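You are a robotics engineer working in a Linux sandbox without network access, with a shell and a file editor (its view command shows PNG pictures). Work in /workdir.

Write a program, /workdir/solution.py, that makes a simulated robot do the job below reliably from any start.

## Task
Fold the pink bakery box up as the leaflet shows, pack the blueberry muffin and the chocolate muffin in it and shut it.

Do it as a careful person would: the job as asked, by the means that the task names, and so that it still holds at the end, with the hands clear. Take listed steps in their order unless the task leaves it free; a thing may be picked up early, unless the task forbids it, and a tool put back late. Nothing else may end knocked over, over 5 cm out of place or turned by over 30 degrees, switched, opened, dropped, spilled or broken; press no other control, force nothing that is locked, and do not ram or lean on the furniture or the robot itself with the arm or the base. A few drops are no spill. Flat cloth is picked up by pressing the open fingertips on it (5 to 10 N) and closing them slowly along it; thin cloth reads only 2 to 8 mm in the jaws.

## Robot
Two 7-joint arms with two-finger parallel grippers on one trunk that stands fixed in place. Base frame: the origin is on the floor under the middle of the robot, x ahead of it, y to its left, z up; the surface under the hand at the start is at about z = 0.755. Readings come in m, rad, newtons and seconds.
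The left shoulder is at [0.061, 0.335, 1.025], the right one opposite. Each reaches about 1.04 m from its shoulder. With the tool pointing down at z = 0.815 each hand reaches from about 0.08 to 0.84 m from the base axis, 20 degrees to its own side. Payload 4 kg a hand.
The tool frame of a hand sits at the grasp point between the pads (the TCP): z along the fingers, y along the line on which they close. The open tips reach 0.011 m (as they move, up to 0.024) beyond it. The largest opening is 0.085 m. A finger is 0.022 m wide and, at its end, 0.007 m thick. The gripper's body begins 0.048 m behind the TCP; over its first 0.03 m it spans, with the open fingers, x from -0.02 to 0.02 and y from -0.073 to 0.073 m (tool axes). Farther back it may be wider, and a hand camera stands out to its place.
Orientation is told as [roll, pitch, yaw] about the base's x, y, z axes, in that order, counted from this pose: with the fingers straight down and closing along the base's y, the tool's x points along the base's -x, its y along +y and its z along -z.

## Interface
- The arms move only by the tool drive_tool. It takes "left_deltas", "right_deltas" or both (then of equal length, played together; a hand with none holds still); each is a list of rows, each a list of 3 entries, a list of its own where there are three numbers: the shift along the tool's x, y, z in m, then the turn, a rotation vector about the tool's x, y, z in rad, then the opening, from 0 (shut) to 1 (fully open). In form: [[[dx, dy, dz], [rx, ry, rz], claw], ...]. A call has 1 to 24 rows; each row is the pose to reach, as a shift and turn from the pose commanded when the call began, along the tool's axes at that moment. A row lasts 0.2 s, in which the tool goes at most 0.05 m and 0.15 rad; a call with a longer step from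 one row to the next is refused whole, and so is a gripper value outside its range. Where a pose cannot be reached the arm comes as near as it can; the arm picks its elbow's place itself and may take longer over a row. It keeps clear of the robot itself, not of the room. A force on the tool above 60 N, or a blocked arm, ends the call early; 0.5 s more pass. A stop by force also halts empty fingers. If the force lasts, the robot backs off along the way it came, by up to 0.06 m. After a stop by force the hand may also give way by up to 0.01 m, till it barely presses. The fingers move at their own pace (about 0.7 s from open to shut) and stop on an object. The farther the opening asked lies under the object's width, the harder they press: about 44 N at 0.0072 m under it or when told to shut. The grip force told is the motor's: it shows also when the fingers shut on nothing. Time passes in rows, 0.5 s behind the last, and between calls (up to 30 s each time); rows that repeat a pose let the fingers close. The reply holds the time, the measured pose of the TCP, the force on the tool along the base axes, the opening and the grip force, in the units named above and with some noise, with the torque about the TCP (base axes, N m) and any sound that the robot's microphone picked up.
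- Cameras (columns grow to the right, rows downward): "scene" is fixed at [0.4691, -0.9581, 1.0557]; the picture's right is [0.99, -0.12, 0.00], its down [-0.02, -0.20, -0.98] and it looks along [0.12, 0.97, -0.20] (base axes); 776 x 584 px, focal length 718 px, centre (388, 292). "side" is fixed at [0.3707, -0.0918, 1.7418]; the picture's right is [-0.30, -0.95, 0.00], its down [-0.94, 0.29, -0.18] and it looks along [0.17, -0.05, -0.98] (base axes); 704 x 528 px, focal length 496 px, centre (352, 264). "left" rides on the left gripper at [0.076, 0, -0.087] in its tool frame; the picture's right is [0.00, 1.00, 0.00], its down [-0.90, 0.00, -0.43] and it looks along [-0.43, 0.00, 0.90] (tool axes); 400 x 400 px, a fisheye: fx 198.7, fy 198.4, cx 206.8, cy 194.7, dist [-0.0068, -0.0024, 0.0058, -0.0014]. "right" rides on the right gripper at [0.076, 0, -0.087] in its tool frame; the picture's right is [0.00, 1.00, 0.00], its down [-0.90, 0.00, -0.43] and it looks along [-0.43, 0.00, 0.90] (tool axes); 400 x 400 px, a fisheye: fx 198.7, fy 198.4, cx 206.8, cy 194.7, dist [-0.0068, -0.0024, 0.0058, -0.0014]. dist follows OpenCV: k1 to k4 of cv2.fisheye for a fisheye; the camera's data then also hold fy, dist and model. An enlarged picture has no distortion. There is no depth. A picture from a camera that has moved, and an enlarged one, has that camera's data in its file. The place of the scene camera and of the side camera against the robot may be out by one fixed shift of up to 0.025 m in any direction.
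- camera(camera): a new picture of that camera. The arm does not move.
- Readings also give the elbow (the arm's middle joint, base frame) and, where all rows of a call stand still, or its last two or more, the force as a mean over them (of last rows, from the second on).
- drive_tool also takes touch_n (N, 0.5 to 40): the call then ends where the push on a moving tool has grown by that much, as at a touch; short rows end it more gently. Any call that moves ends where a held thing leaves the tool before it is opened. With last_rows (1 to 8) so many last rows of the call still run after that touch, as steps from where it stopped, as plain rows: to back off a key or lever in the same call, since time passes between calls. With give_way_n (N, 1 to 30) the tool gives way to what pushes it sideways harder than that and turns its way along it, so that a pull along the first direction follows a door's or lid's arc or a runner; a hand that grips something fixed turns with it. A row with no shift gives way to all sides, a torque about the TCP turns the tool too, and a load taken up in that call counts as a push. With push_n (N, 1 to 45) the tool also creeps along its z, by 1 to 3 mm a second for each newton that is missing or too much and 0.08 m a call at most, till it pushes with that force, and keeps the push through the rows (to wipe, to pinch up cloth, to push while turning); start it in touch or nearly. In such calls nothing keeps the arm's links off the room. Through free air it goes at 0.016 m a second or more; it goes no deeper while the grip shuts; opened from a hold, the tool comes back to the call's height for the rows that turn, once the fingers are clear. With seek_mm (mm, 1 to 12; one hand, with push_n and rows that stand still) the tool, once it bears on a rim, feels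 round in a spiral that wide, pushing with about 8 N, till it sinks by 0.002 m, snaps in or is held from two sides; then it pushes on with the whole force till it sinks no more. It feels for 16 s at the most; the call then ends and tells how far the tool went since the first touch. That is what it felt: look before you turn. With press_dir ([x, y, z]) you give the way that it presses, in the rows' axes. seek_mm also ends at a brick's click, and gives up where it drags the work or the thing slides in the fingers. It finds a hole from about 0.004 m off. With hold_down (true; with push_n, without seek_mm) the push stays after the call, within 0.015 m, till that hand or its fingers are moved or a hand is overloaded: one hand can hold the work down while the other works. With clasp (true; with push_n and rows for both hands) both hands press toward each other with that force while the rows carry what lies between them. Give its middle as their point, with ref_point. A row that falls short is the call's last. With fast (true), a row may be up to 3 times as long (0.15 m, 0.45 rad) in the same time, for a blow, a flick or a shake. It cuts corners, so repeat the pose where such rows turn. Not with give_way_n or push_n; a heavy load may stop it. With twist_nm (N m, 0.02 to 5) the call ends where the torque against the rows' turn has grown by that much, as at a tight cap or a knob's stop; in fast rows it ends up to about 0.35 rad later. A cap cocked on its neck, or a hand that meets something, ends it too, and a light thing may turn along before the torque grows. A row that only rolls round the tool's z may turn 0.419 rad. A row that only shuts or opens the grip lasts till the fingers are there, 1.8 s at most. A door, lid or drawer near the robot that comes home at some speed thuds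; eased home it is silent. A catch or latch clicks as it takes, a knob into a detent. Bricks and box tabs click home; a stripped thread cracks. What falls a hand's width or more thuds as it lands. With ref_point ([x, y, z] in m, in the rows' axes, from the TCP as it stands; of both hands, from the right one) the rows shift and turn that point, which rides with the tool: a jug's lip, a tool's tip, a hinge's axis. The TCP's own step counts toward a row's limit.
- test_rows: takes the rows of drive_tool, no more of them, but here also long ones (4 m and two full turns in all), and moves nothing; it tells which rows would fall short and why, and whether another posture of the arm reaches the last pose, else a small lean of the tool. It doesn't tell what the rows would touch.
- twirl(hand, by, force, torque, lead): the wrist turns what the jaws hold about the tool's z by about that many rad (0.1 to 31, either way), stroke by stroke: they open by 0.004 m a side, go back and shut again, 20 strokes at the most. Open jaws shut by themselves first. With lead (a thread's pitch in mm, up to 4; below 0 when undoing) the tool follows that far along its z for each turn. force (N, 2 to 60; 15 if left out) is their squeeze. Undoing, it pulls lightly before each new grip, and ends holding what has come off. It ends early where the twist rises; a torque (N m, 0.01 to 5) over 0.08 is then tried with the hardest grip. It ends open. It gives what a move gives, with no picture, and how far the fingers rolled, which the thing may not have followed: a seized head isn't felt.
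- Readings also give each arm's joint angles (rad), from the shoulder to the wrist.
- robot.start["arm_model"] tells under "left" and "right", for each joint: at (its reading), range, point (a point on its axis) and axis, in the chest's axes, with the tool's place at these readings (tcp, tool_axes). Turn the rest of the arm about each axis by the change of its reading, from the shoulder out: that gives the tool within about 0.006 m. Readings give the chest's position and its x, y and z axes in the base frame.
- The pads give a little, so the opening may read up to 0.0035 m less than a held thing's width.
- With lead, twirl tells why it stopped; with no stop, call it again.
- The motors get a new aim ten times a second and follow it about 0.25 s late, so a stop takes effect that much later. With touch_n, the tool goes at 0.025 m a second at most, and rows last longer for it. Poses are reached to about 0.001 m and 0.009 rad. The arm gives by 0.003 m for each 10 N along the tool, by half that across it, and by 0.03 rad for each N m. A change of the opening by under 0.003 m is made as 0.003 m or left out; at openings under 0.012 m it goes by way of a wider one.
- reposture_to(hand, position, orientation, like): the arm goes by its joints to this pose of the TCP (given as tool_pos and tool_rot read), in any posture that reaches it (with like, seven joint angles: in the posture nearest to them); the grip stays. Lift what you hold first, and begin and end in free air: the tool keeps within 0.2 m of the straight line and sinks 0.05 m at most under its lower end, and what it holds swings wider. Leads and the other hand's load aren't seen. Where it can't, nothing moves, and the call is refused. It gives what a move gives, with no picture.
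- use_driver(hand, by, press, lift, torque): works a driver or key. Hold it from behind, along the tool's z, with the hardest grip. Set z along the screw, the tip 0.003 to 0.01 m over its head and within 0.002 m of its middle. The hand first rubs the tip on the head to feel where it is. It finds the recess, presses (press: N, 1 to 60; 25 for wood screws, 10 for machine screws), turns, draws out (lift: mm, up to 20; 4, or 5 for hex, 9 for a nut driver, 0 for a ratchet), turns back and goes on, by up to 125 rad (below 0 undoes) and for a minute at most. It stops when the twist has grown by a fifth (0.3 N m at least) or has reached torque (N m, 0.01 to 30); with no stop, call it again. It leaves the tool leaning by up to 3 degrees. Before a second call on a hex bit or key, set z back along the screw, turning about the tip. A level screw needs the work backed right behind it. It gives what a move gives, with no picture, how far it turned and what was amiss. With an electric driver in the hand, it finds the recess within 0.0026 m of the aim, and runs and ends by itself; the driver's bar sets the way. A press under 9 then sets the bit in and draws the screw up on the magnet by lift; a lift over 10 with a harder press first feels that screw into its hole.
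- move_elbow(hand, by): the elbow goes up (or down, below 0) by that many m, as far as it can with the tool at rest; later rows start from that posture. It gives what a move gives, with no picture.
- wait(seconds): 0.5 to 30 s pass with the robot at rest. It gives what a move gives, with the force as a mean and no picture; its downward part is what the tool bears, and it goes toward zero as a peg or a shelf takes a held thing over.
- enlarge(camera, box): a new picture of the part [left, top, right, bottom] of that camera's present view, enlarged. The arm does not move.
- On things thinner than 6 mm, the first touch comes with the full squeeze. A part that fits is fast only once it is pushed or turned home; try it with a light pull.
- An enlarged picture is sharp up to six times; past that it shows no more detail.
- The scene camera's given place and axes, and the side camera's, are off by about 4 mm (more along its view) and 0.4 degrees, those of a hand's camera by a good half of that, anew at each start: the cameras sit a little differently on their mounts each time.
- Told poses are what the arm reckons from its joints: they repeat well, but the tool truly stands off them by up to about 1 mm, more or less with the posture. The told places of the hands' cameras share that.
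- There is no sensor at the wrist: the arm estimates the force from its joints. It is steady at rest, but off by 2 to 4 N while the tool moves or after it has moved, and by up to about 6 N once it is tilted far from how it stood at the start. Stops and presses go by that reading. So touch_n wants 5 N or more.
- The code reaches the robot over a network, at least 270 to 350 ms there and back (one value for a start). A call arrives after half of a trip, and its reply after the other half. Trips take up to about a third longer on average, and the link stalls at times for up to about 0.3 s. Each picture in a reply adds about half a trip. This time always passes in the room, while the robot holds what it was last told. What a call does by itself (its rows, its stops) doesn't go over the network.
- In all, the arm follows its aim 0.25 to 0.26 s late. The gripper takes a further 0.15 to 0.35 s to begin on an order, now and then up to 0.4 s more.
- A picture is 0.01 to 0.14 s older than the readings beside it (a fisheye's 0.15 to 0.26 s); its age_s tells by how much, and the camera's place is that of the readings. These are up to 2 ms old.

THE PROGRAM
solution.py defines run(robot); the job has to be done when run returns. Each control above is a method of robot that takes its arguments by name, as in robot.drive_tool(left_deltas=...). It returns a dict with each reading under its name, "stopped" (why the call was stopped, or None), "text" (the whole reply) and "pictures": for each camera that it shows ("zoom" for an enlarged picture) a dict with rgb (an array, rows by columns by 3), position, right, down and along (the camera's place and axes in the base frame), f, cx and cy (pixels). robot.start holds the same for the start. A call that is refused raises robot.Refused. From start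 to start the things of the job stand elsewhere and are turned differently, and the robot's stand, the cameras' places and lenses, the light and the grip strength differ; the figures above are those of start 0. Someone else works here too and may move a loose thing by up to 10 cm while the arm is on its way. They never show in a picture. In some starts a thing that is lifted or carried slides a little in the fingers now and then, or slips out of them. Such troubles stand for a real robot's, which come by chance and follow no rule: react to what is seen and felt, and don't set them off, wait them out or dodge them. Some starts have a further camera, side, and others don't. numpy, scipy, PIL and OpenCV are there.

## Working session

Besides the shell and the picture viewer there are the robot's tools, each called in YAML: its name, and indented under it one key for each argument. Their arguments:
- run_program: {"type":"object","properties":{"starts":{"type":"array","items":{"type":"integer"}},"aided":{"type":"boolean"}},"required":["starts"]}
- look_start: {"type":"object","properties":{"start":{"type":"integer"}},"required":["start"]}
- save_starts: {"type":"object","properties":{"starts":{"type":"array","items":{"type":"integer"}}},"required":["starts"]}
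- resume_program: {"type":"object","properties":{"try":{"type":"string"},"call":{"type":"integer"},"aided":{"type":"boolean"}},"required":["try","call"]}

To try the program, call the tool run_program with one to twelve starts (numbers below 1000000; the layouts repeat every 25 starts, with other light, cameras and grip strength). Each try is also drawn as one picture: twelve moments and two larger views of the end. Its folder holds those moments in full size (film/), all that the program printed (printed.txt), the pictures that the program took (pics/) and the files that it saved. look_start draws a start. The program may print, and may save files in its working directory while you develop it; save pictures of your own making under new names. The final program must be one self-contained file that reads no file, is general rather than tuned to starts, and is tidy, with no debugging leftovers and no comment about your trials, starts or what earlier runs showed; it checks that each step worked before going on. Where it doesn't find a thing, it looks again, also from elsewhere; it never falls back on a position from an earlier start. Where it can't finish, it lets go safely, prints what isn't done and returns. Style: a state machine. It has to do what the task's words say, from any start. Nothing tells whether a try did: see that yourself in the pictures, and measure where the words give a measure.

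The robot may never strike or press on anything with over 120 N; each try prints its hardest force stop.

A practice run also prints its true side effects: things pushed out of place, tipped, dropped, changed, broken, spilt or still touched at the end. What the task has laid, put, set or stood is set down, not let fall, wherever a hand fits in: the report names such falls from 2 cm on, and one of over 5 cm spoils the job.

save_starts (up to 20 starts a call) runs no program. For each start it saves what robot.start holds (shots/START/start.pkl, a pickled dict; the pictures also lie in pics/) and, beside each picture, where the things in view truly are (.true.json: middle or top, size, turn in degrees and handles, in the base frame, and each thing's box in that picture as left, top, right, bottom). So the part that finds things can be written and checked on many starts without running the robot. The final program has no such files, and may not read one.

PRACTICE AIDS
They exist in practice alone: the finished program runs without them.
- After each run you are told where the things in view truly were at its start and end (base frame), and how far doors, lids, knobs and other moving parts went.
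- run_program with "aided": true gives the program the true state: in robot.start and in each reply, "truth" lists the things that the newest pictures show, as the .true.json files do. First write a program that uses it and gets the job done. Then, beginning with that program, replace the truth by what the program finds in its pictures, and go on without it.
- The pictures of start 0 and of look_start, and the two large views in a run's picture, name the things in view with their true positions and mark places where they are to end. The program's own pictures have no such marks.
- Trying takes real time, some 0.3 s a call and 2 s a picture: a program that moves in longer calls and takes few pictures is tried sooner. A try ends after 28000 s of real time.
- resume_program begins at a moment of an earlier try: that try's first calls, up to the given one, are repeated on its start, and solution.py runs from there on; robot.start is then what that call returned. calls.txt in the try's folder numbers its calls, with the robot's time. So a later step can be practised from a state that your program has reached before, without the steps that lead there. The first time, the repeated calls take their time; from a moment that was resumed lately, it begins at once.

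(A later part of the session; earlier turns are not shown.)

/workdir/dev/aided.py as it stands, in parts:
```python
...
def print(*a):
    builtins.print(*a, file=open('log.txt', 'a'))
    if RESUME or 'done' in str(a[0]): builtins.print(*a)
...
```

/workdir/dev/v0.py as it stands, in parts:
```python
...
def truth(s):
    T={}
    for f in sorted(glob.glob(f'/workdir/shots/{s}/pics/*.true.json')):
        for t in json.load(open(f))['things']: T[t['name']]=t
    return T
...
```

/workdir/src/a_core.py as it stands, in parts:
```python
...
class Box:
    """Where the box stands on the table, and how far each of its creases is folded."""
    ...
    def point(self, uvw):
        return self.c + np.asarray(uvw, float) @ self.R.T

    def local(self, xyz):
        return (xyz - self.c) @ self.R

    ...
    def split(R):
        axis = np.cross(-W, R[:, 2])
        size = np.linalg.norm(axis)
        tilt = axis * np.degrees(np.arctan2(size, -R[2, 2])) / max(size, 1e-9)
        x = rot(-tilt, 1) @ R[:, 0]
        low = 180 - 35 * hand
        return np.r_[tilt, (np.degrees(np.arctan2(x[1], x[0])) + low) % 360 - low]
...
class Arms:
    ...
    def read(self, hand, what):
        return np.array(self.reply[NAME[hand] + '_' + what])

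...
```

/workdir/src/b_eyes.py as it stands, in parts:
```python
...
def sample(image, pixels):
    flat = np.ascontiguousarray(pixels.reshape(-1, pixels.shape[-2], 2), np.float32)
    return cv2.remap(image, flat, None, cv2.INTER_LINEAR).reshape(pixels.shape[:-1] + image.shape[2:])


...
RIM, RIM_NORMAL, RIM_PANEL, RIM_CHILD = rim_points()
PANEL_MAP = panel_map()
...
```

resume_program:
  try: "043_start22"
  call: 113
  aided: true

```text
start 22: the program ran to its end; ended at 335 s after 26 calls; force stops 0; side effects: muffin box front is still touched; picture: runs/046_start22/film.png
truly, at the start (base frame, m): pink bakery box middle [0.506, -0.135, 0.756], turned -91.0 degrees; blueberry muffin middle [0.478, 0.162, 0.787], turned 84.0 degrees; pink bakery box inside top [0.51, -0.135, 0.757], turned -91.0 degrees; chocolate muffin middle [0.577, 0.152, 0.787], turned 124.0 degrees; muffin board middle [0.528, 0.157, 0.761], turned -96.0 degrees; pink bakery box right outer wall middle [0.505, -0.242, 0.756], turned to -0.0 degrees (shut 90.0, open 0.0); pink bakery box right wall top middle [0.504, -0.275, 0.756], turned to -0.0 degrees (shut 90.0, open 0.0); pink bakery box right front ear middle [0.432, -0.226, 0.756], turned to -0.0 degrees (shut 90.0, open 0.0); pink bakery box right inner wall middle [0.504, -0.308, 0.756], turned to -0.0 degrees (shut 90.0, open 0.0); pink bakery box right back ear middle [0.577, -0.228, 0.756], turned to 0.0 degrees (shut 90.0, open 0.0); pink bakery box front wall middle [0.432, -0.134, 0.756], turned to 0.0 degrees (shut 90.0, open 0.0); pink bakery box left inner wall middle [0.508, 0.038, 0.756], turned to -0.0 degrees (shut 90.0, open 0.0); pink bakery box back wall middle [0.58, -0.136, 0.756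], turned to -0.0 degrees (shut 90.0, open 0.0); pink bakery box right lid wing middle [0.653, -0.227, 0.756], turned to 0.0 degrees (shut 90.0, open 0.0); pink bakery box left wall top middle [0.507, 0.005, 0.756], turned to -0.0 degrees (shut 90.0, open 0.0); pink bakery box lid middle [0.654, -0.137, 0.756], turned to -0.0 degrees (shut 90.0, open 0.0)
truly, at the end (base frame, m): pink bakery box middle [0.426, -0.331, 0.843], turned -91.0 degrees; blueberry muffin middle [0.478, 0.162, 0.787], turned 84.0 degrees; pink bakery box inside top [0.43, -0.331, 0.844], turned -91.0 degrees; chocolate muffin middle [0.577, 0.152, 0.787], turned 124.0 degrees; pink bakery box front wall middle [0.382, -0.335, 0.873], turned to 90.0 degrees (shut 90.0, open 0.0); pink bakery box right front ear middle [0.4, -0.408, 0.859], turned to 89.3 degrees (shut 90.0, open 0.0); pink bakery box right wall top middle [0.425, -0.414, 0.892], turned to 89.3 degrees (shut 90.0, open 0.0); pink bakery box right inner wall middle [0.425, -0.406, 0.862], turned to 90.0 degrees (shut 90.0, open 0.0); pink bakery box right outer wall middle [0.425, -0.411, 0.861], turned to 89.6 degrees (shut 90.0, open 0.0); pink bakery box right back ear middle [0.459, -0.41, 0.863], turned to 89.2 degrees (shut 90.0, open 0.0); pink bakery box back wall middle [0.478, -0.337, 0.872], turned to 73.2 degrees (shut 90.0, open 0.0); pink bakery box left front ear middle [0.402, -0.263, 0.884], turned to 89.3 degrees (shut 90.0, open 0.0); pink bakery box left wall top middle [0.427, -0.269, 0.917], turned to 87.8 degrees (shut 90.0, open 0.0); pink bakery box left inner wall middle [0.427, -0.266, 0.887], turned to 91.5 degrees (shut 90.0, open 0.0); pink bakery box left outer wall middle [0.427, -0.261, 0.887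], turned to 89.5 degrees (shut 90.0, open 0.0); pink bakery box lid middle [0.498, -0.349, 0.942], turned to 2.1 degrees (shut 90.0, open 0.0)
truly, parts that move: pink bakery box right outer wall turns from 90 (shut) to 0 (open) degrees: -0 at the start, -0 to 89.6 on the way, 89.6 at the end; pink bakery box right wall top turns from 90 (shut) to 0 (open) degrees: -0 at the start, -0 to 89.3 on the way, 89.3 at the end; pink bakery box right front ear turns from 90 (shut) to 0 (open) degrees: -0 at the start, -0 to 89.4 on the way, 89.3 at the end; pink bakery box right inner wall turns from 90 (shut) to 0 (open) degrees: -0 at the start, -0 to 90 on the way, 90 at the end; pink bakery box right back ear turns from 90 (shut) to 0 (open) degrees: 0 at the start, 0 to 89.2 on the way, 89.2 at the end; pink bakery box front wall turns from 90 (shut) to 0 (open) degrees: 0 at the start, 0 to 90.5 on the way, 90 at the end; pink bakery box left inner wall turns from 90 (shut) to 0 (open) degrees: -0 at the start, -0 to 105.4 on the way, 91.5 at the end; pink bakery box back wall turns from 90 (shut) to 0 (open) degrees: -0 at the start, -0 to 73.2 on the way, 73.2 at the end
[116] straddle [ 0. -2.] -91.0 bac=73 fro=90 li=105 lo=90 lt=73 F [-1.3 -0.4 -1. ] [ 0.6 -1.5  0.5] gap 20.0 2.0
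[118] 78 [ 0. -2.] -91.0 bac=73 fro=90 li=105 lo=90 lt=73 F [-0.3 -0.7 -1.8] [ 0.5 -2.4  2. ] gap 20.0 2.0
[120] 79 [ 0. -2.] -91.0 bac=73 fro=90 li=104 lo=90 lt=74 F [-0.5 -1.8 -1.8] [ 0.5 -1.7  1.1] gap 20.0 2.0
[122] 80 [ 0. -2.] -91.0 bac=73 fro=90 li=104 lo=90 lt=74 F [-0.8 -2.7 -1.7] [ 0.9 -1.   1.3] gap 20.0 2.0
[124] 81 [-1. -2.] -91.0 bac=73 fro=90 li=104 lo=90 lt=74 F [-0.3 -2.9 -1.7] [0.8 1.8 1.8] gap 20.4 2.0
[126] 82 [-1. -2.] -91.0 bac=73 fro=90 li=105 lo=90 lt=76 F [ 0.5 -3.1 -1. ] [1.  2.7 1. ] gap 20.8 2.0
[128] 83 [ 0. -1.] -91.0 bac=73 fro=90 li=104 lo=90 lt=76 F [ 0.7 -2.3 -0.7] [2.6 1.3 0.4] gap 20.4 2.0
[130] 84 [-1. -1.] -91.0 bac=73 fro=90 li=104 lo=90 lt=76 F [ 1.4 -3.9 -1.6] [3.1 2.4 2.7] gap 20.8 2.0
[132] down [-1. -1.] -91.0 bac=73 fro=90 li=98 lo=90 lt=82 F [ 1.2 -4.2  1.5] [2.8 3.4 3.3] gap 20.8 2.0
[134] back [ 1. -1.] -91.0 bac=73 fro=90 li=96 lo=90 lt=83 F [-0.4  0.1 -0.7] [2.  0.2 3.2] gap 20.0 2.0
[136] off [ 1. -1.] -91.0 fro=90 li=96 lo=90 lt=83 F [ 0.1  1.  -1.9] [ 1.9 -0.3  2.9] gap 20.0 2.0
  TXT 137 ['heard: click']
[139] latch [143.7  17.5] -91.0 bac=73 fro=90 li=92 lo=90 lt=88 F [-1.1 -1.  -1.9] [ 0.8 -1.3 -1.4] gap 0.0 2.0
```

```bash
cd /workdir && cat > dev/ov.py <<'EOF'
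exec(open('/workdir/dev/v0.py').read().split("if __name__")[0])
ims=[]
for s in range(25):
    T=truth(s); t=T['pink bakery box']; b=Box(t['centre'][0]*1000,t['centre'][1]*1000,t['yaw']); d=T['muffin board']
    B=Box(d['centre'][0]*1000,d['centre'][1]*1000,d['yaw']); sz=np.array(d['size'])*1000
    g=np.stack(np.meshgrid(np.arange(-sz[0]/2,sz[0]/2),np.arange(-sz[1]/2,sz[1]/2),[0]),-1)[:,:,0]
    loc=b.local(B.point(g)); on=sample(PANEL_MAP,2*loc[...,:2]+512)>0
    rim=B.local(b.point(RIM)); dist=np.linalg.norm(np.maximum(np.abs(rim[:,:2])-sz[:2]/2,0),axis=1).min()
    m=[np.array(T[n]['centre'])*1000 for n in('blueberry muffin','chocolate muffin')]
    print(s,(b.x,b.y,b.yaw),sz,'overlap',on.sum(),'dist',round(dist),'board in box',b.local(B.c)[:2],B.yaw-b.yaw,'z',d['centre'][2],d['tilt'],'muf',[B.local(x)[:2] for x in m], loc[on][:,:2].min(0) if on.any() else '', loc[on][:,:2].max(0) if on.any() else '')
    if on.any():
        p=pickle.load(open(f'/workdir/shots/{s}/start.pkl','rb'))['pictures']; ims.append(cv2.resize(p['side' if 'side' in p else 'scene']['rgb'][...,::-1],(704,528)))
cv2.imwrite('/workdir/pics/m.png',np.hstack(ims))
EOF
python3 dev/ov.py; cat runs/043_start2/log.txt runs/043_start18/log.txt runs/043_start10/log.txt runs/043_start23/log.txt | cut -c1-250
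```

```text
0 (513.0, -275.0, -46.0) [110. 220.  12.] overlap 0 dist 34 board in box [-218.   250.8] -71.0 z 0.761 0 muf [array([ -0.1, -50.5]), array([ 0.5, 49.6])]  
1 (437.0, -45.0, -103.0) [110. 220.  12.] overlap 0 dist 16 board in box [-273.    62.2] 176.0 z 0.761 0 muf [array([ -0.3, -50.3]), array([-0.6, 50. ])]  
    {'blue': [650, 65, 769, 1], 'choc': [651, 165, 768, 1]}
[9] t=9 survey (542.0, -97.0, -108.0) [0. 0.] 
[16] t=25 place (468.0, -263.0, -90.0) [-2.   8.5] 
    {'blue': [515, -78, 769, 1], 'choc': [534, 20, 768, 1]}
[22] t=36 place (462.0, -265.0, -92.0) [0.  2.5] 
    {'blue': [501, -82, 769, 1], 'choc': [512, 16, 768, 1]}
[31] t=61 lift_lid (468.0, -265.0, -92.0) [-0.2  6. ] fro=15 bac=28 lt=-1
    {'blue': [593, -92, 768, 1], 'choc': [551, -1, 768, 1]}
[42] t=98 fold_back (464.0, -266.0, -91.0) [ 1.1 -4. ] bac=6
[51] t=124 lift_lid (469.0, -266.0, -91.0) [-0.1  5. ] bac=29
[62] t=162 fold_back (465.0, -267.0, -91.0) [ 1.1 -4. ] bac=6
[71] t=190 lift_lid (470.0, -267.0, -91.0) [-0.1  5. ] bac=29
[82] t=228 fold_back (465.0, -267.0, -91.0) [ 0.1 -5. ] bac=6
not done: ('lift_lid',)
    {'blue': [548, 237, 768, 1], 'choc': [456, 199, 768, 1]}
[9] t=10 survey (450.0, -42.0, -90.0) [0. 0.] 
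[15] t=23 place (415.0, -184.0, -92.0) [-6.   1.9] 
    {'blue': [557, 231, 767, 0], 'choc': [471, 180, 767, 0]}
[24] t=48 lift_lid (421.0, -184.0, -92.0) [-0.2  6. ] bac=31
  TXT 25 ['left hand out of reach, approached as far as the arm can: row 2 (row 2: joint 7 at its end (1 is at the shoulder); short by 0.006 m and 0.105 rad)']
fold_back: a hand fell short
  TXT 27 ['right hand out of reach, approached as far as the arm can: row 19 (row 19: joint 6, 7 at its end (1 is at the shoulder); short by 0.007 m and 0.122 rad)']
TROUBLE 27 a hand fell short
[30] t=57 trouble (421.0, -184.0, -92.0) [0. 0.] 
    {'blue': [472, 162, 767, 0], 'choc': [563, 205, 767, 0]}
[9] t=8 survey (460.0, -143.0, -51.0) [0. 0.] 
[15] t=21 place (417.0, -190.0, -87.0) [0.1 7.1] 
[24] t=44 lift_lid (424.0, -189.0, -88.0) [-0.6  7. ] bac=31
[35] t=80 fold_back (417.0, -190.0, -88.0) [ 0.8 -7. ] bac=82 lid=5
[44] t=107 fold_front (420.0, -189.0, -90.0) [-0.9  3. ] fro=88 lfe=-12 rfe=-12
[56] t=147 fold_ears -1 (420.0, -189.0, -90.0) [0. 0.] fro=80 bac=76 lfe=90 lbe=88
[68] t=187 fold_ears 1 (421.0, -189.0, -90.0) [0. 1.] bac=78 rfe=93 rbe=87
thickness 6.3
[84] t=234 fold_side 1 (421.0, -190.0, -90.0) [ 1. -0.] fro=90 bac=76 rfe=89 rbe=89 ro=90 rt=79 ri=100
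  TXT 85 ['heard: click']
[89] t=245 latch 1 (421.0, -190.0, -90.0) [0. 0.] bac=88 rt=88 ri=91
  TXT 96 ['left hand out of reach, approached as far as the arm can: row 9 (row 9: joint 6, 7 at its end (1 is at the shoulder); short by 0.009 m and 0.105 rad)']
fold_side: a hand fell short
  TXT 98 ['left hand out of reach, approached as far as the arm can: row 1 (row 1: joint 6, 7 at its end (1 is at the shoulder); short by 0.007 m and 0.0 rad)']
TROUBLE 98 a hand fell short
[101] t=273 trouble (421.0, -190.0, -90.0) [0. 0.] lbe=90 lo=49 lt=11 li=5
    {'blue': [498, 259, 767, 0], 'choc': [594, 230, 767, 0]}
[9] t=10 survey (493.0, -63.0, -52.0) [0. 0.] 
[15] t=25 place (467.0, -191.0, -89.0) [1.  5.4] 
[24] t=52 lift_lid (474.0, -190.0, -89.0) [-0.9  7. ] bac=30
[35] t=90 fold_back (467.0, -191.0, -89.0) [ 0.9 -7. ] bac=82 lid=6
[44] t=118 fold_front (472.0, -190.0, -92.0) [-0.9  5. ] fro=88 lfe=-12 rfe=-12
[56] t=158 fold_ears -1 (472.0, -189.0, -92.0) [-1. -0.] fro=80 bac=76 lfe=92 lbe=89
[68] t=198 fold_ears 1 (473.0, -188.0, -92.0) [-1.  1.] rfe=92 rbe=86
thickness 6.3
[84] t=241 fold_side 1 (471.0, -188.0, -92.0) [ 0.1 -2. ] fro=90 rfe=89 rbe=89 ro=90 rt=81 ri=98
  TXT 85 ['heard: click']
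[89] t=252 latch 1 (471.0, -188.0, -92.0) [0. 0.] rt=89 ri=90
thickness 6.3
[107] t=295 fold_side -1 (470.0, -188.0, -92.0) [ 0. -1.] lfe=89 lo=90 lt=81 li=98
  TXT 108 ['heard: click']
[114] t=307 latch -1 (470.0, -188.0, -92.0) [0. 0.] lt=88 li=91
[128] t=333 pack chocolate muffin (475.0, -188.0, -92.0) [-0.2  5. ] fro=89 bac=67 lid=3
    {'choc': [29, 7, 2, 0]}
pack: the muffin is not between the fingers
[139] t=348 pack blueberry muffin (475.0, -188.0, -92.0) [0. 0.] 
    {'blue': [456, -9, 865, 33]}
  TXT 140 ['heard: thud']
    {'blue': [-52, -70, -8, 82]}
[152] t=372 pack blueberry muffin (472.0, -201.0, -96.0) [13.1 -2.5] bac=65
    {'blue': [-48, 11, -6, 82], 'choc': [27, 6, 2, 0]}
[173] t=429 fold_far_flaps (475.0, -203.0, -96.0) [1.7 3.2] bac=89 tuc=62 lw=96
    {'blue': [-48, 11, -6, 82], 'choc': [27, 6, 2, 0]}
[186] t=462 fold_near_wing (475.0, -203.0, -96.0) [0. 0.] rw=97
[199] t=491 shut (485.0, -200.0, -88.0) [-4.   9.6] bac=91 lid=53 lw=89
    {'blue': [-47, 11, -6, 82], 'choc': [27, 6, 2, 0]}
[212] t=521 shut (497.0, -199.0, -79.0) [-0.6 12. ] 
    {'blue': [-46, 10, -6, 82], 'choc': [27, 11, 2, 0]}
[225] t=552 shut (509.0, -196.0, -70.0) [-0.7 12.4] 
    {'blue': [-45, 10, -6, 82], 'choc': [27, 17, 2, 0]}
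not done: ('shut',)Traceback (most recent call last):
  File "/workdir/dev/ov.py", line 4, in <module>
    T=truth(s); t=T['pink bakery box']; b=Box(t['centre'][0]*1000,t['centre'][1]*1000,t['yaw']); d=T['muffin board']
                                                                                                   ~^^^^^^^^^^^^^^^^
KeyError: 'muffin board'
```

View /workdir/pics/m.png

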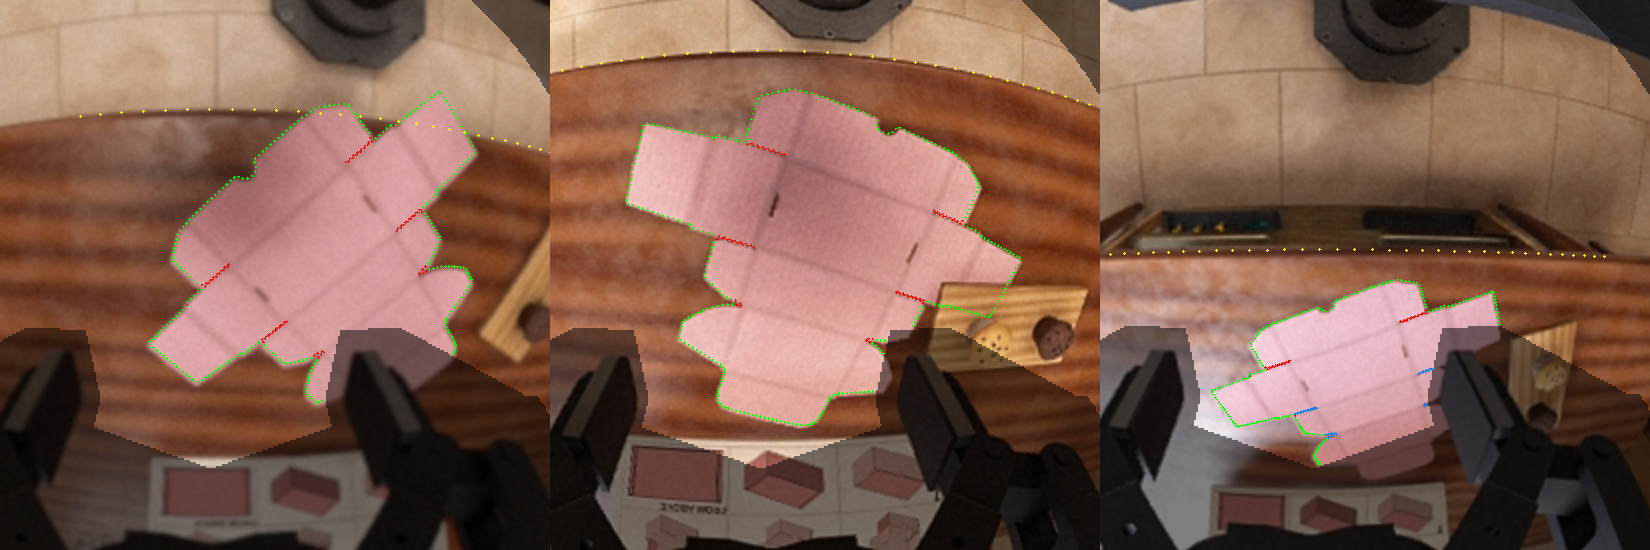

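```bash
cd /workdir && cat > dev/ov.py <<'EOF'
exec(open('/workdir/dev/v0.py').read().split("if __name__")[0])
ims=[]
for s in range(40):
    T=truth(s); t=T['pink bakery box']; b=Box(t['centre'][0]*1000,t['centre'][1]*1000,t['yaw'])
    m=[np.array(T[n]['centre'])*1000 for n in('blueberry muffin','chocolate muffin')]
    c=(m[0]+m[1])/2; d=m[1]-m[0]
    B=Box(c[0],c[1],np.degrees(np.arctan2(d[1],d[0]))-90); sz=np.array([110,220.])
    g=np.stack(np.meshgrid(np.arange(-sz[0]/2,sz[0]/2),np.arange(-sz[1]/2,sz[1]/2),[0]),-1)[:,:,0]
    loc=b.local(B.point(g)); on=sample(PANEL_MAP,2*loc[...,:2]+512)>0
    rim=B.local(b.point(RIM)); dist=np.linalg.norm(np.maximum(np.abs(rim[:,:2])-sz[:2]/2,0),axis=1).min()
    print(s,(b.x,b.y,b.yaw),'overlap',on.sum(),'dist',round(dist),'board in box',b.local(B.c)[:2],round((B.yaw-b.yaw+180)%360-180),'z',m[0][2], loc[on][:,:2].min(0) if on.any() else '', loc[on][:,:2].max(0) if on.any() else '')
    if on.any() and s<25:
        p=pickle.load(open(f'/workdir/shots/{s}/start.pkl','rb'))['pictures']; ims.append(cv2.resize(p['side' if 'side' in p else 'scene']['rgb'][...,::-1],(704,528)))
cv2.imwrite('/workdir/pics/m.png',np.hstack(ims))
EOF
python3 dev/ov.py
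```

```text
0 (513.0, -275.0, -46.0) overlap 0 dist 34 board in box [-218.3  250.4] -71 z 787.0  
1 (437.0, -45.0, -103.0) overlap 0 dist 16 board in box [-272.5   62.3] 176 z 787.0  
2 (542.0, -97.0, -108.0) overlap 3334 dist 0 board in box [-235.2   37.7] 107 z 789.0 [-203.5  -10. ] [-113.7   45. ]
3 (556.0, -213.0, -96.0) overlap 0 dist 47 board in box [-345.    -8.1] -29 z 787.0  
4 (472.0, -221.0, -149.0) overlap 0 dist 118 board in box [-208.4 -254.5] 50 z 787.0  
5 (549.0, -154.0, -65.0) overlap 0 dist 49 board in box [-287.1  200.6] 45 z 787.0  
6 (509.0, -110.0, -111.0) overlap 0 dist 64 board in box [-331.5    9.8] -171 z 787.0  
7 (645.0, -171.0, -67.0) overlap 0 dist 16 board in box [-253.4  158.1] -10 z 787.0  
8 (499.0, -185.0, -68.0) overlap 0 dist 92 board in box [-314.6  234.4] -69 z 787.0  
9 (545.0, -127.0, -34.0) overlap 0 dist 7 board in box [-129.3  266.8] 147 z 787.0  
10 (460.0, -143.0, -51.0) overlap 0 dist 59 board in box [-217.6  250.2] -14 z 787.0  
11 (492.0, -184.0, -79.0) overlap 0 dist 107 board in box [-353.3   98.2] -20 z 787.0  
12 (498.0, -123.0, -74.0) overlap 0 dist 51 board in box [-290.6  107.8] 121 z 787.0  
13 (450.0, -239.0, -110.0) overlap 0 dist 9 board in box [-292.9  -18.3] 35 z 787.0  
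14 (462.0, -96.0, -115.0) overlap 918 dist 0 board in box [-301.7  -15.5] 111 z 788.0 [-203.5  -36.4] [-179.3   35.1]
15 (523.0, -42.0, -109.0) overlap 0 dist 34 board in box [-299.6   -3.7] -9 z 787.0  
16 (501.0, -112.0, -78.0) overlap 174 dist 0 board in box [-303.2   62.4] -140 z 787.0 [-203.4    3.7] [-191.1   28.6]
17 (471.0, -234.0, -110.0) overlap 0 dist 52 board in box [-377.7  -29.5] 115 z 787.0  
18 (450.0, -42.0, -90.0) overlap 1782 dist 0 board in box [-260.   52.] -158 z 788.0 [-203.5  -39.2] [-167.6   39.3]
19 (474.0, -151.0, -80.0) overlap 0 dist 28 board in box [-255.9  152.3] -16 z 787.0  
20 (471.0, -134.0, -104.0) overlap 0 dist 35 board in box [-299.1   -7.6] 9 z 787.0  
21 (486.0, -151.0, -85.0) overlap 0 dist 4 board in box [-277.8  123.7] -143 z 787.0  
22 (506.0, -135.0, -91.0) overlap 0 dist 32 board in box [-292.3   16.4] -5 z 787.0  
23 (493.0, -63.0, -52.0) overlap 0 dist 31 board in box [-209.7  231.1] -55 z 787.0  
24 (485.0, -242.0, -60.0) overlap 0 dist 86 board in box [-263.5  207.6] -36 z 787.0  
25 (513.0, -275.0, -46.0) overlap 0 dist 34 board in box [-218.3  250.4] -71 z 787.0  
26 (437.0, -45.0, -103.0) overlap 0 dist 16 board in box [-272.5   62.3] 176 z 787.0  
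27 (542.0, -97.0, -108.0) overlap 3319 dist 0 board in box [-235.6   37.5] 107 z 789.0 [-203.5   -9.9] [-114.2   44.9]
28 (557.0, -212.0, -96.0) overlap 0 dist 47 board in box [-344.4   -9.1] -29 z 787.0  
29 (472.0, -221.0, -149.0) overlap 0 dist 118 board in box [-208.4 -254.5] 50 z 787.0  
30 (549.0, -154.0, -65.0) overlap 0 dist 49 board in box [-287.1  200.6] 45 z 787.0  
31 (509.0, -109.0, -111.0) overlap 0 dist 63 board in box [-330.6   10.2] -171 z 787.0  
32 (645.0, -171.0, -67.0) overlap 0 dist 16 board in box [-253.4  158.1] -10 z 787.0  
33 (499.0, -185.0, -68.0) overlap 0 dist 92 board in box [-314.4  234.9] -69 z 787.0  
34 (545.0, -127.0, -34.0) overlap 0 dist 7 board in box [-129.3  266.8] 147 z 787.0  
35 (460.0, -143.0, -51.0) overlap 0 dist 59 board in box [-217.6  250.2] -14 z 787.0  
36 (492.0, -184.0, -79.0) overlap 0 dist 108 board in box [-353.7   98.3] -20 z 787.0  
37 (498.0, -123.0, -74.0) overlap 0 dist 51 board in box [-290.6  107.8] 121 z 787.0  
38 (450.0, -239.0, -110.0) overlap 0 dist 9 board in box [-293.4  -18.5] 35 z 787.0  
39 (462.0, -96.0, -115.0) overlap 918 dist 0 board in box [-301.7  -15.5] 111 z 788.0 [-203.5  -36.4] [-179.3   35.1]
```

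```bash
cd /workdir && cat dev/swiv.py; cat > dev/jt.py <<'EOF'
import sys,re,numpy as np,glob,os
np.set_printoptions(precision=2,suppress=True,linewidth=220)
def load(d):
    out={}
    for l in open(d+'/joints.txt'):
        n=int(l.split()[0]); v=[np.array(eval(x)) for x in re.findall(r'\[[^\]]*\]',l)]; out[n]=v
    return out
if __name__=='__main__':
  for d in sys.argv[1:]:
    J=load('runs/'+d); print(d)
    for l in open('runs/'+d+'/log.txt'):
        m=re.match(r'\[(\d+)\] t=\d+ (\w+ -?\d?)',l)
        if m:
            n=max(k for k in J if k<=int(m.group(1))); v=J[n]; print(' ',n,m.group(2).ljust(16),v[0],v[1],v[2],v[3])
EOF
python3 dev/jt.py 043_start18 043_start10 043_start22 043_start13; python3 -c "
import pickle
d=pickle.load(open('shots/0/start.pkl','rb'))['arm_model']
for k,v in d.items(): print(k,v)
"
```

```text
import sys;sys.path.insert(0,'/workdir/dev')
import model as M
for f in ('a_core','c_moves'): exec(open(f'/workdir/src/{f}.py').read())
np.set_printoptions(precision=2,suppress=True,linewidth=200)
LIKE={LEFT:[-0.2,0.51,-0.73,1.51,0.35,1.26,2.56],RIGHT:[-0.45,0.54,-1.05,1.53,0.47,1.35,2.5]}
def ikf(h,p,R,q,n=80):
    q=np.array(q,float)
    for i in range(n):
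        t,Q,ax,pp=M.fk(h,q);e=np.r_[p-t,0.3*Rotation.from_matrix(R@Q.T).as_rotvec()]
        if np.linalg.norm(e)<2e-4: break
        J=np.vstack([np.cross(ax,t-pp).T,0.3*ax.T]);dq=J.T@np.linalg.solve(J@J.T+1e-4*np.eye(6),e);q=q+dq*min(1,0.2/np.abs(dq).max())
    return q,J if i else None,pp
def family(hand,P):
    h=NAME[hand];q,J,pp=ikf(h,P.p/1000,P.R,LIKE[hand]);out=[(q,pp[3])]
    for sgn in (1,-1):
        r=q.copy();last=None
        for k in range(6):
            t,Q,ax,pp=M.fk(h,r);J=np.vstack([np.cross(ax,t-pp).T,0.3*ax.T]);n=np.linalg.svd(J)[2][-1]
            n=n*np.sign(n[0])*sgn if last is None else n*np.sign(n@last);last=n
            r,_,pp=ikf(h,P.p/1000,P.R,r+.4*n);out.insert(0 if sgn<0 else len(out),(r,pp[3]))
    for q,e in out: print(q,'elbow',np.round(e*1000))
if __name__=='__main__':
    B=Box(419,-191,-92)
    for hand,pose in ((LEFT,((155,-20,100),attitude(55,0,270))),(LEFT,((102,-74,12),attitude(55,0,270))),(RIGHT,((102,-74,12),attitude(55,0,270)))):
        print(NAME[hand]);family(hand,B.pose(hand,*pose))
043_start18
  6 survey           [-0.64  0.37 -0.66  1.96 -0.48  0.96  1.88] [-1.07  0.55 -1.03  1.88 -0.17  1.02  1.76] [0.17 0.42 1.42] [ 0.15 -0.52  1.39]
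  12 place            [-0.38  0.79 -1.05  2.15 -0.26  0.17  1.43] [-1.32  0.89 -1.02  1.87  0.01  1.05  1.95] [0.33 0.45 1.33] [ 0.13 -0.65  1.29]
  21 lift_lid         [-0.41  1.68 -1.98  2.1  -1.62 -1.2   3.06] [-1.32  0.84 -0.98  1.93 -0.05  0.99  1.99] [0.44 0.51 0.98] [ 0.13 -0.63  1.31]
  27 trouble          [-0.28  1.88 -2.25  2.1  -1.52 -1.52  3.05] [-0.92  1.94 -2.54  1.49  1.38  2.05  3.06] [0.44 0.46 0.9 ] [ 0.29 -0.65  0.87]
043_start10
  6 survey           [-0.37  0.39 -0.68  1.93 -0.49  0.8   1.65] [-1.17  0.63 -0.95  1.71 -0.09  1.21  1.89] [0.2  0.39 1.42] [ 0.15 -0.56  1.37]
  12 place            [-0.35  0.74 -0.98  2.17 -0.64  0.19  1.79] [-1.3   0.87 -0.98  1.88 -0.02  1.05  2.  ] [0.32 0.43 1.34] [ 0.14 -0.64  1.3 ]
  21 lift_lid         [-0.3   0.69 -0.91  2.19 -1.02  0.21  2.13] [-1.22  0.86 -0.92  1.81 -0.05  1.1   2.04] [0.31 0.42 1.35] [ 0.16 -0.63  1.3 ]
  32 fold_back        [-0.4   0.82 -1.1   2.15  0.03  0.16  1.12] [-1.2   0.84 -0.87  1.82 -0.1   1.09  2.08] [0.34 0.46 1.32] [ 0.17 -0.62  1.31]
  41 fold_front       [-0.13  0.58 -0.64  2.18 -1.24  0.4   2.32] [-1.21  0.83 -0.87  1.83 -0.1   1.09  2.08] [0.29 0.37 1.38] [ 0.16 -0.62  1.31]
  53 fold_ears -1     [-0.07  0.58 -0.52  2.13 -1.19  0.5   2.31] [-1.24  0.83 -0.89  1.87 -0.11  1.05  2.07] [0.29 0.35 1.38] [ 0.15 -0.62  1.31]
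  65 fold_ears 1      [-0.09  0.58 -0.56  2.14 -1.18  0.47  2.29] [-1.24  0.83 -0.88  1.87 -0.12  1.05  2.08] [0.29 0.36 1.38] [ 0.15 -0.62  1.31]
  81 fold_side 1      [ 0.03  0.55 -0.38  2.13 -1.25  0.57  2.35] [-1.36  1.01 -1.19  1.86  0.19  1.07  1.74] [0.28 0.33 1.39] [ 0.12 -0.68  1.25]
  86 latch 1          [ 0.03  0.55 -0.38  2.13 -1.25  0.57  2.35] [-1.36  1.01 -1.19  1.86  0.18  1.06  1.75] [0.28 0.33 1.39] [ 0.12 -0.68  1.25]
  98 trouble          [ 1.16  1.36  1.54  2.17 -1.9   2.05  3.06] [-0.96  0.88 -1.03  2.23  0.26  0.45  1.44] [ 0.23 -0.05  1.1 ] [ 0.24 -0.6   1.3 ]
043_start22
  6 survey           [-0.36  0.49 -0.66  1.78 -0.41  0.86  1.61] [-1.05  0.7  -0.92  1.59 -0.07  1.23  1.81] [0.24 0.41 1.4 ] [ 0.19 -0.56  1.35]
  12 place            [-0.38  0.79 -1.06  2.17 -0.26  0.16  1.41] [-1.31  0.89 -1.    1.87  0.    1.06  1.97] [0.33 0.45 1.33] [ 0.14 -0.64  1.3 ]
  18 place            [-0.38  0.78 -1.06  2.17 -0.28  0.16  1.43] [-1.32  0.9  -1.02  1.88  0.02  1.06  1.95] [0.33 0.45 1.33] [ 0.13 -0.65  1.29]
  27 lift_lid         [-0.09  0.56 -0.57  2.19 -1.31  0.44  2.38] [-1.28  0.88 -0.98  1.85 -0.01  1.07  1.99] [0.28 0.36 1.38] [ 0.15 -0.64  1.3 ]
  38 fold_back        [-0.4   0.82 -1.11  2.16  0.08  0.14  1.07] [-1.24  0.87 -0.94  1.83 -0.04  1.09  2.02] [0.34 0.46 1.32] [ 0.16 -0.63  1.3 ]
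  47 fold_front       [ 0.01  0.53 -0.44  2.2  -1.36  0.51  2.42] [-1.26  0.86 -0.93  1.85 -0.05  1.08  2.04] [0.27 0.33 1.39] [ 0.15 -0.63  1.3 ]
  59 fold_ears -1     [ 0.    0.56 -0.42  2.13 -1.21  0.56  2.33] [-1.3   0.85 -0.96  1.9  -0.06  1.03  2.02] [0.28 0.34 1.38] [ 0.14 -0.63  1.31]
  71 fold_ears 1      [-0.02  0.56 -0.44  2.13 -1.2   0.55  2.32] [-1.29  0.84 -0.94  1.9  -0.07  1.03  2.02] [0.28 0.34 1.38] [ 0.14 -0.63  1.31]
  87 fold_side 1      [ 0.08  0.54 -0.31  2.13 -1.25  0.62  2.36] [-1.41  1.03 -1.24  1.9   0.23  1.05  1.69] [0.27 0.32 1.39] [ 0.11 -0.69  1.25]
  92 latch 1          [ 0.07  0.54 -0.31  2.13 -1.25  0.62  2.37] [-1.41  1.03 -1.23  1.9   0.22  1.04  1.7 ] [0.27 0.32 1.39] [ 0.11 -0.68  1.25]
  108 fold_side -1     [-0.11  0.59 -0.57  2.13 -1.14  0.47  2.28] [-1.41  1.03 -1.24  1.91  0.24  1.04  1.69] [0.29 0.36 1.38] [ 0.11 -0.69  1.25]
  115 latch -1         [-0.12  0.59 -0.58  2.14 -1.14  0.48  2.28] [-1.41  1.03 -1.24  1.91  0.23  1.04  1.69] [0.29 0.36 1.38] [ 0.11 -0.68  1.25]
  122 latch -1         [-0.13  0.59 -0.6   2.13 -1.11  0.46  2.26] [-1.42  1.03 -1.24  1.91  0.24  1.04  1.69] [0.29 0.37 1.38] [ 0.11 -0.68  1.25]
  129 latch -1         [-0.13  0.59 -0.6   2.14 -1.13  0.46  2.27] [-1.41  1.03 -1.24  1.91  0.23  1.04  1.69] [0.29 0.37 1.38] [ 0.11 -0.69  1.25]
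043_start13
  6 survey           [-0.12  0.44 -0.7   1.87 -0.42  0.67  1.38] [-1.26  0.72 -0.9   1.54 -0.01  1.39  2.01] [0.23 0.36 1.41] [ 0.14 -0.59  1.34]
  12 place            [-0.02  0.79 -0.94  1.99 -0.13  0.12  1.11] [-1.32  0.88 -0.77  1.62 -0.06  1.31  2.21] [0.36 0.34 1.32] [ 0.13 -0.64  1.3 ]
  21 lift_lid         [-0.13  0.96 -1.15  1.92  0.77  0.27  0.35] [-1.34  0.85 -0.75  1.67 -0.09  1.28  2.21] [0.4  0.38 1.27] [ 0.13 -0.64  1.3 ]
  32 fold_back        [-0.17  1.08 -1.3   1.9   1.06  0.4   0.13] [-1.29  0.84 -0.68  1.65 -0.13  1.28  2.25] [0.42 0.4  1.23] [ 0.14 -0.63  1.31]
  41 fold_front       [-0.15  1.02 -1.22  1.91  0.89  0.33  0.27] [-1.32  0.82 -0.68  1.69 -0.14  1.27  2.27] [0.41 0.39 1.25] [ 0.13 -0.63  1.31]
  53 fold_ears -1     [-0.18  1.11 -1.31  1.83  0.88  0.47  0.39] [-1.36  0.79 -0.68  1.74 -0.17  1.22  2.26] [0.43 0.41 1.22] [ 0.12 -0.62  1.32]
  65 fold_ears 1      [-0.18  1.11 -1.31  1.83  0.9   0.47  0.37] [-1.36  0.8  -0.68  1.74 -0.17  1.22  2.26] [0.43 0.41 1.22] [ 0.12 -0.62  1.32]
  81 fold_side 1      [-0.18  1.12 -1.32  1.82  0.9   0.48  0.37] [-1.61  1.2  -1.38  1.73  0.41  1.29  1.63] [0.43 0.41 1.21] [ 0.03 -0.72  1.18]
  86 latch 1          [-0.18  1.12 -1.32  1.82  0.9   0.48  0.37] [-1.61  1.19 -1.36  1.73  0.4   1.29  1.64] [0.43 0.41 1.21] [ 0.03 -0.72  1.19]
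  103 fold_side -1     [-0.17  1.07 -1.26  1.83  0.78  0.43  0.47] [-1.61  1.19 -1.36  1.73  0.4   1.29  1.64] [0.42 0.4  1.23] [ 0.04 -0.72  1.19]
  110 latch -1         [-0.17  1.07 -1.26  1.84  0.78  0.42  0.46] [-1.61  1.19 -1.36  1.73  0.4   1.29  1.65] [0.42 0.4  1.23] [ 0.03 -0.72  1.19]
  124 pack             [-0.16  1.05 -1.24  1.84  0.75  0.4   0.48] [-1.61  1.19 -1.36  1.73  0.4   1.29  1.65] [0.42 0.4  1.24] [ 0.03 -0.72  1.19]
  138 pack             [-0.17  1.05 -1.23  1.84  0.74  0.4   0.5 ] [-1.6   1.19 -1.36  1.72  0.39  1.29  1.65] [0.42 0.4  1.24] [ 0.04 -0.72  1.19]
  159 fold_far_flaps   [-0.16  1.04 -1.22  1.83  0.67  0.4   0.56] [-1.61  1.18 -1.36  1.73  0.4   1.28  1.64] [0.41 0.4  1.24] [ 0.04 -0.72  1.19]
  172 fold_near_wing   [-0.16  1.03 -1.2   1.85  0.68  0.36  0.53] [-1.58  1.18 -1.35  1.71  0.39  1.29  1.66] [0.41 0.4  1.25] [ 0.05 -0.72  1.19]
  185 shut             [-0.17  1.05 -1.23  1.84  0.76  0.39  0.46] [-1.58  1.2  -1.36  1.7   0.4   1.3   1.64] [0.41 0.4  1.24] [ 0.05 -0.72  1.18]
left {'at': [0.23073, 0.36163, -0.44139, 1.32296, 0.15237, 1.49034, 2.48203], 'range': [[-3.05433, 3.05433], [-2.19911, 2.19911], [-3.05433, 3.05433], [0.03491, 2.53073], [-3.05433, 3.05433], [-2.04204, 2.04204], [-3.05433, 3.05433]], 'point': [[0.06, 0.33, -0.1284], [0.0612, 0.3352, 0.0], [0.1352, 0.3244, 0.1968], [0.2038, 0.3024, 0.3945], [0.3643, 0.1701, 0.3786], [0.4476, 0.1053, 0.3701], [0.4475, 0.1052, 0.2026]], 'axis': [[0.0, 0.0, -1.0], [0.2287, 0.9735, 0.0], [0.3445, -0.0809, 0.9353], [0.5957, 0.7888, -0.1512], [0.7879, -0.6105, -0.0807], [0.6125, 0.7905, 0.0001], [-0.0002, 0.0003, -1.0]], 'slides': [False, False, False, False, False, False, False], 'tcp': [0.4475, 0.1052, 0.0606], 'tool_axes': [[-1.0, -0.0003, 0.0002], [-0.0003, 1.0, 0.0003], [-0.0002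, 0.0003, -1.0]]}
right {'at': [0.70092, 0.37245, 1.14843, 1.64864, -0.34819, 1.34617, -2.64033], 'range': [[-3.05433, 3.05433], [-2.19911, 2.19911], [-3.05433, 3.05433], [0.03491, 2.53073], [-3.05433, 3.05433], [-2.04204, 2.04204], [-3.05433, 3.05433]], 'point': [[0.06, -0.33, -0.1284], [0.0635, -0.3341, 0.0], [0.1261, -0.2896, 0.196], [0.1871, -0.2347, 0.3898], [0.3679, -0.3268, 0.3416], [0.4586, -0.3761, 0.3181], [0.459, -0.376, 0.1507]], 'axis': [[0.0, 0.0, 1.0], [-0.6449, 0.7643, 0.0], [-0.2781, -0.2347, -0.9314], [0.3849, 0.8612, -0.3319], [-0.8557, 0.4678, 0.2212], [0.4798, 0.8774, 0.0009], [-0.0018, -0.0001, 1.0]], 'slides': [False, False, False, False, False, False, False], 'tcp': [0.4592, -0.376, 0.0086], 'tool_axes': [[-1.0, -0.0009, -0.0018], [-0.0009, 1.0, 0.0001], [0.0018, 0.0001, -1.0]]}
```

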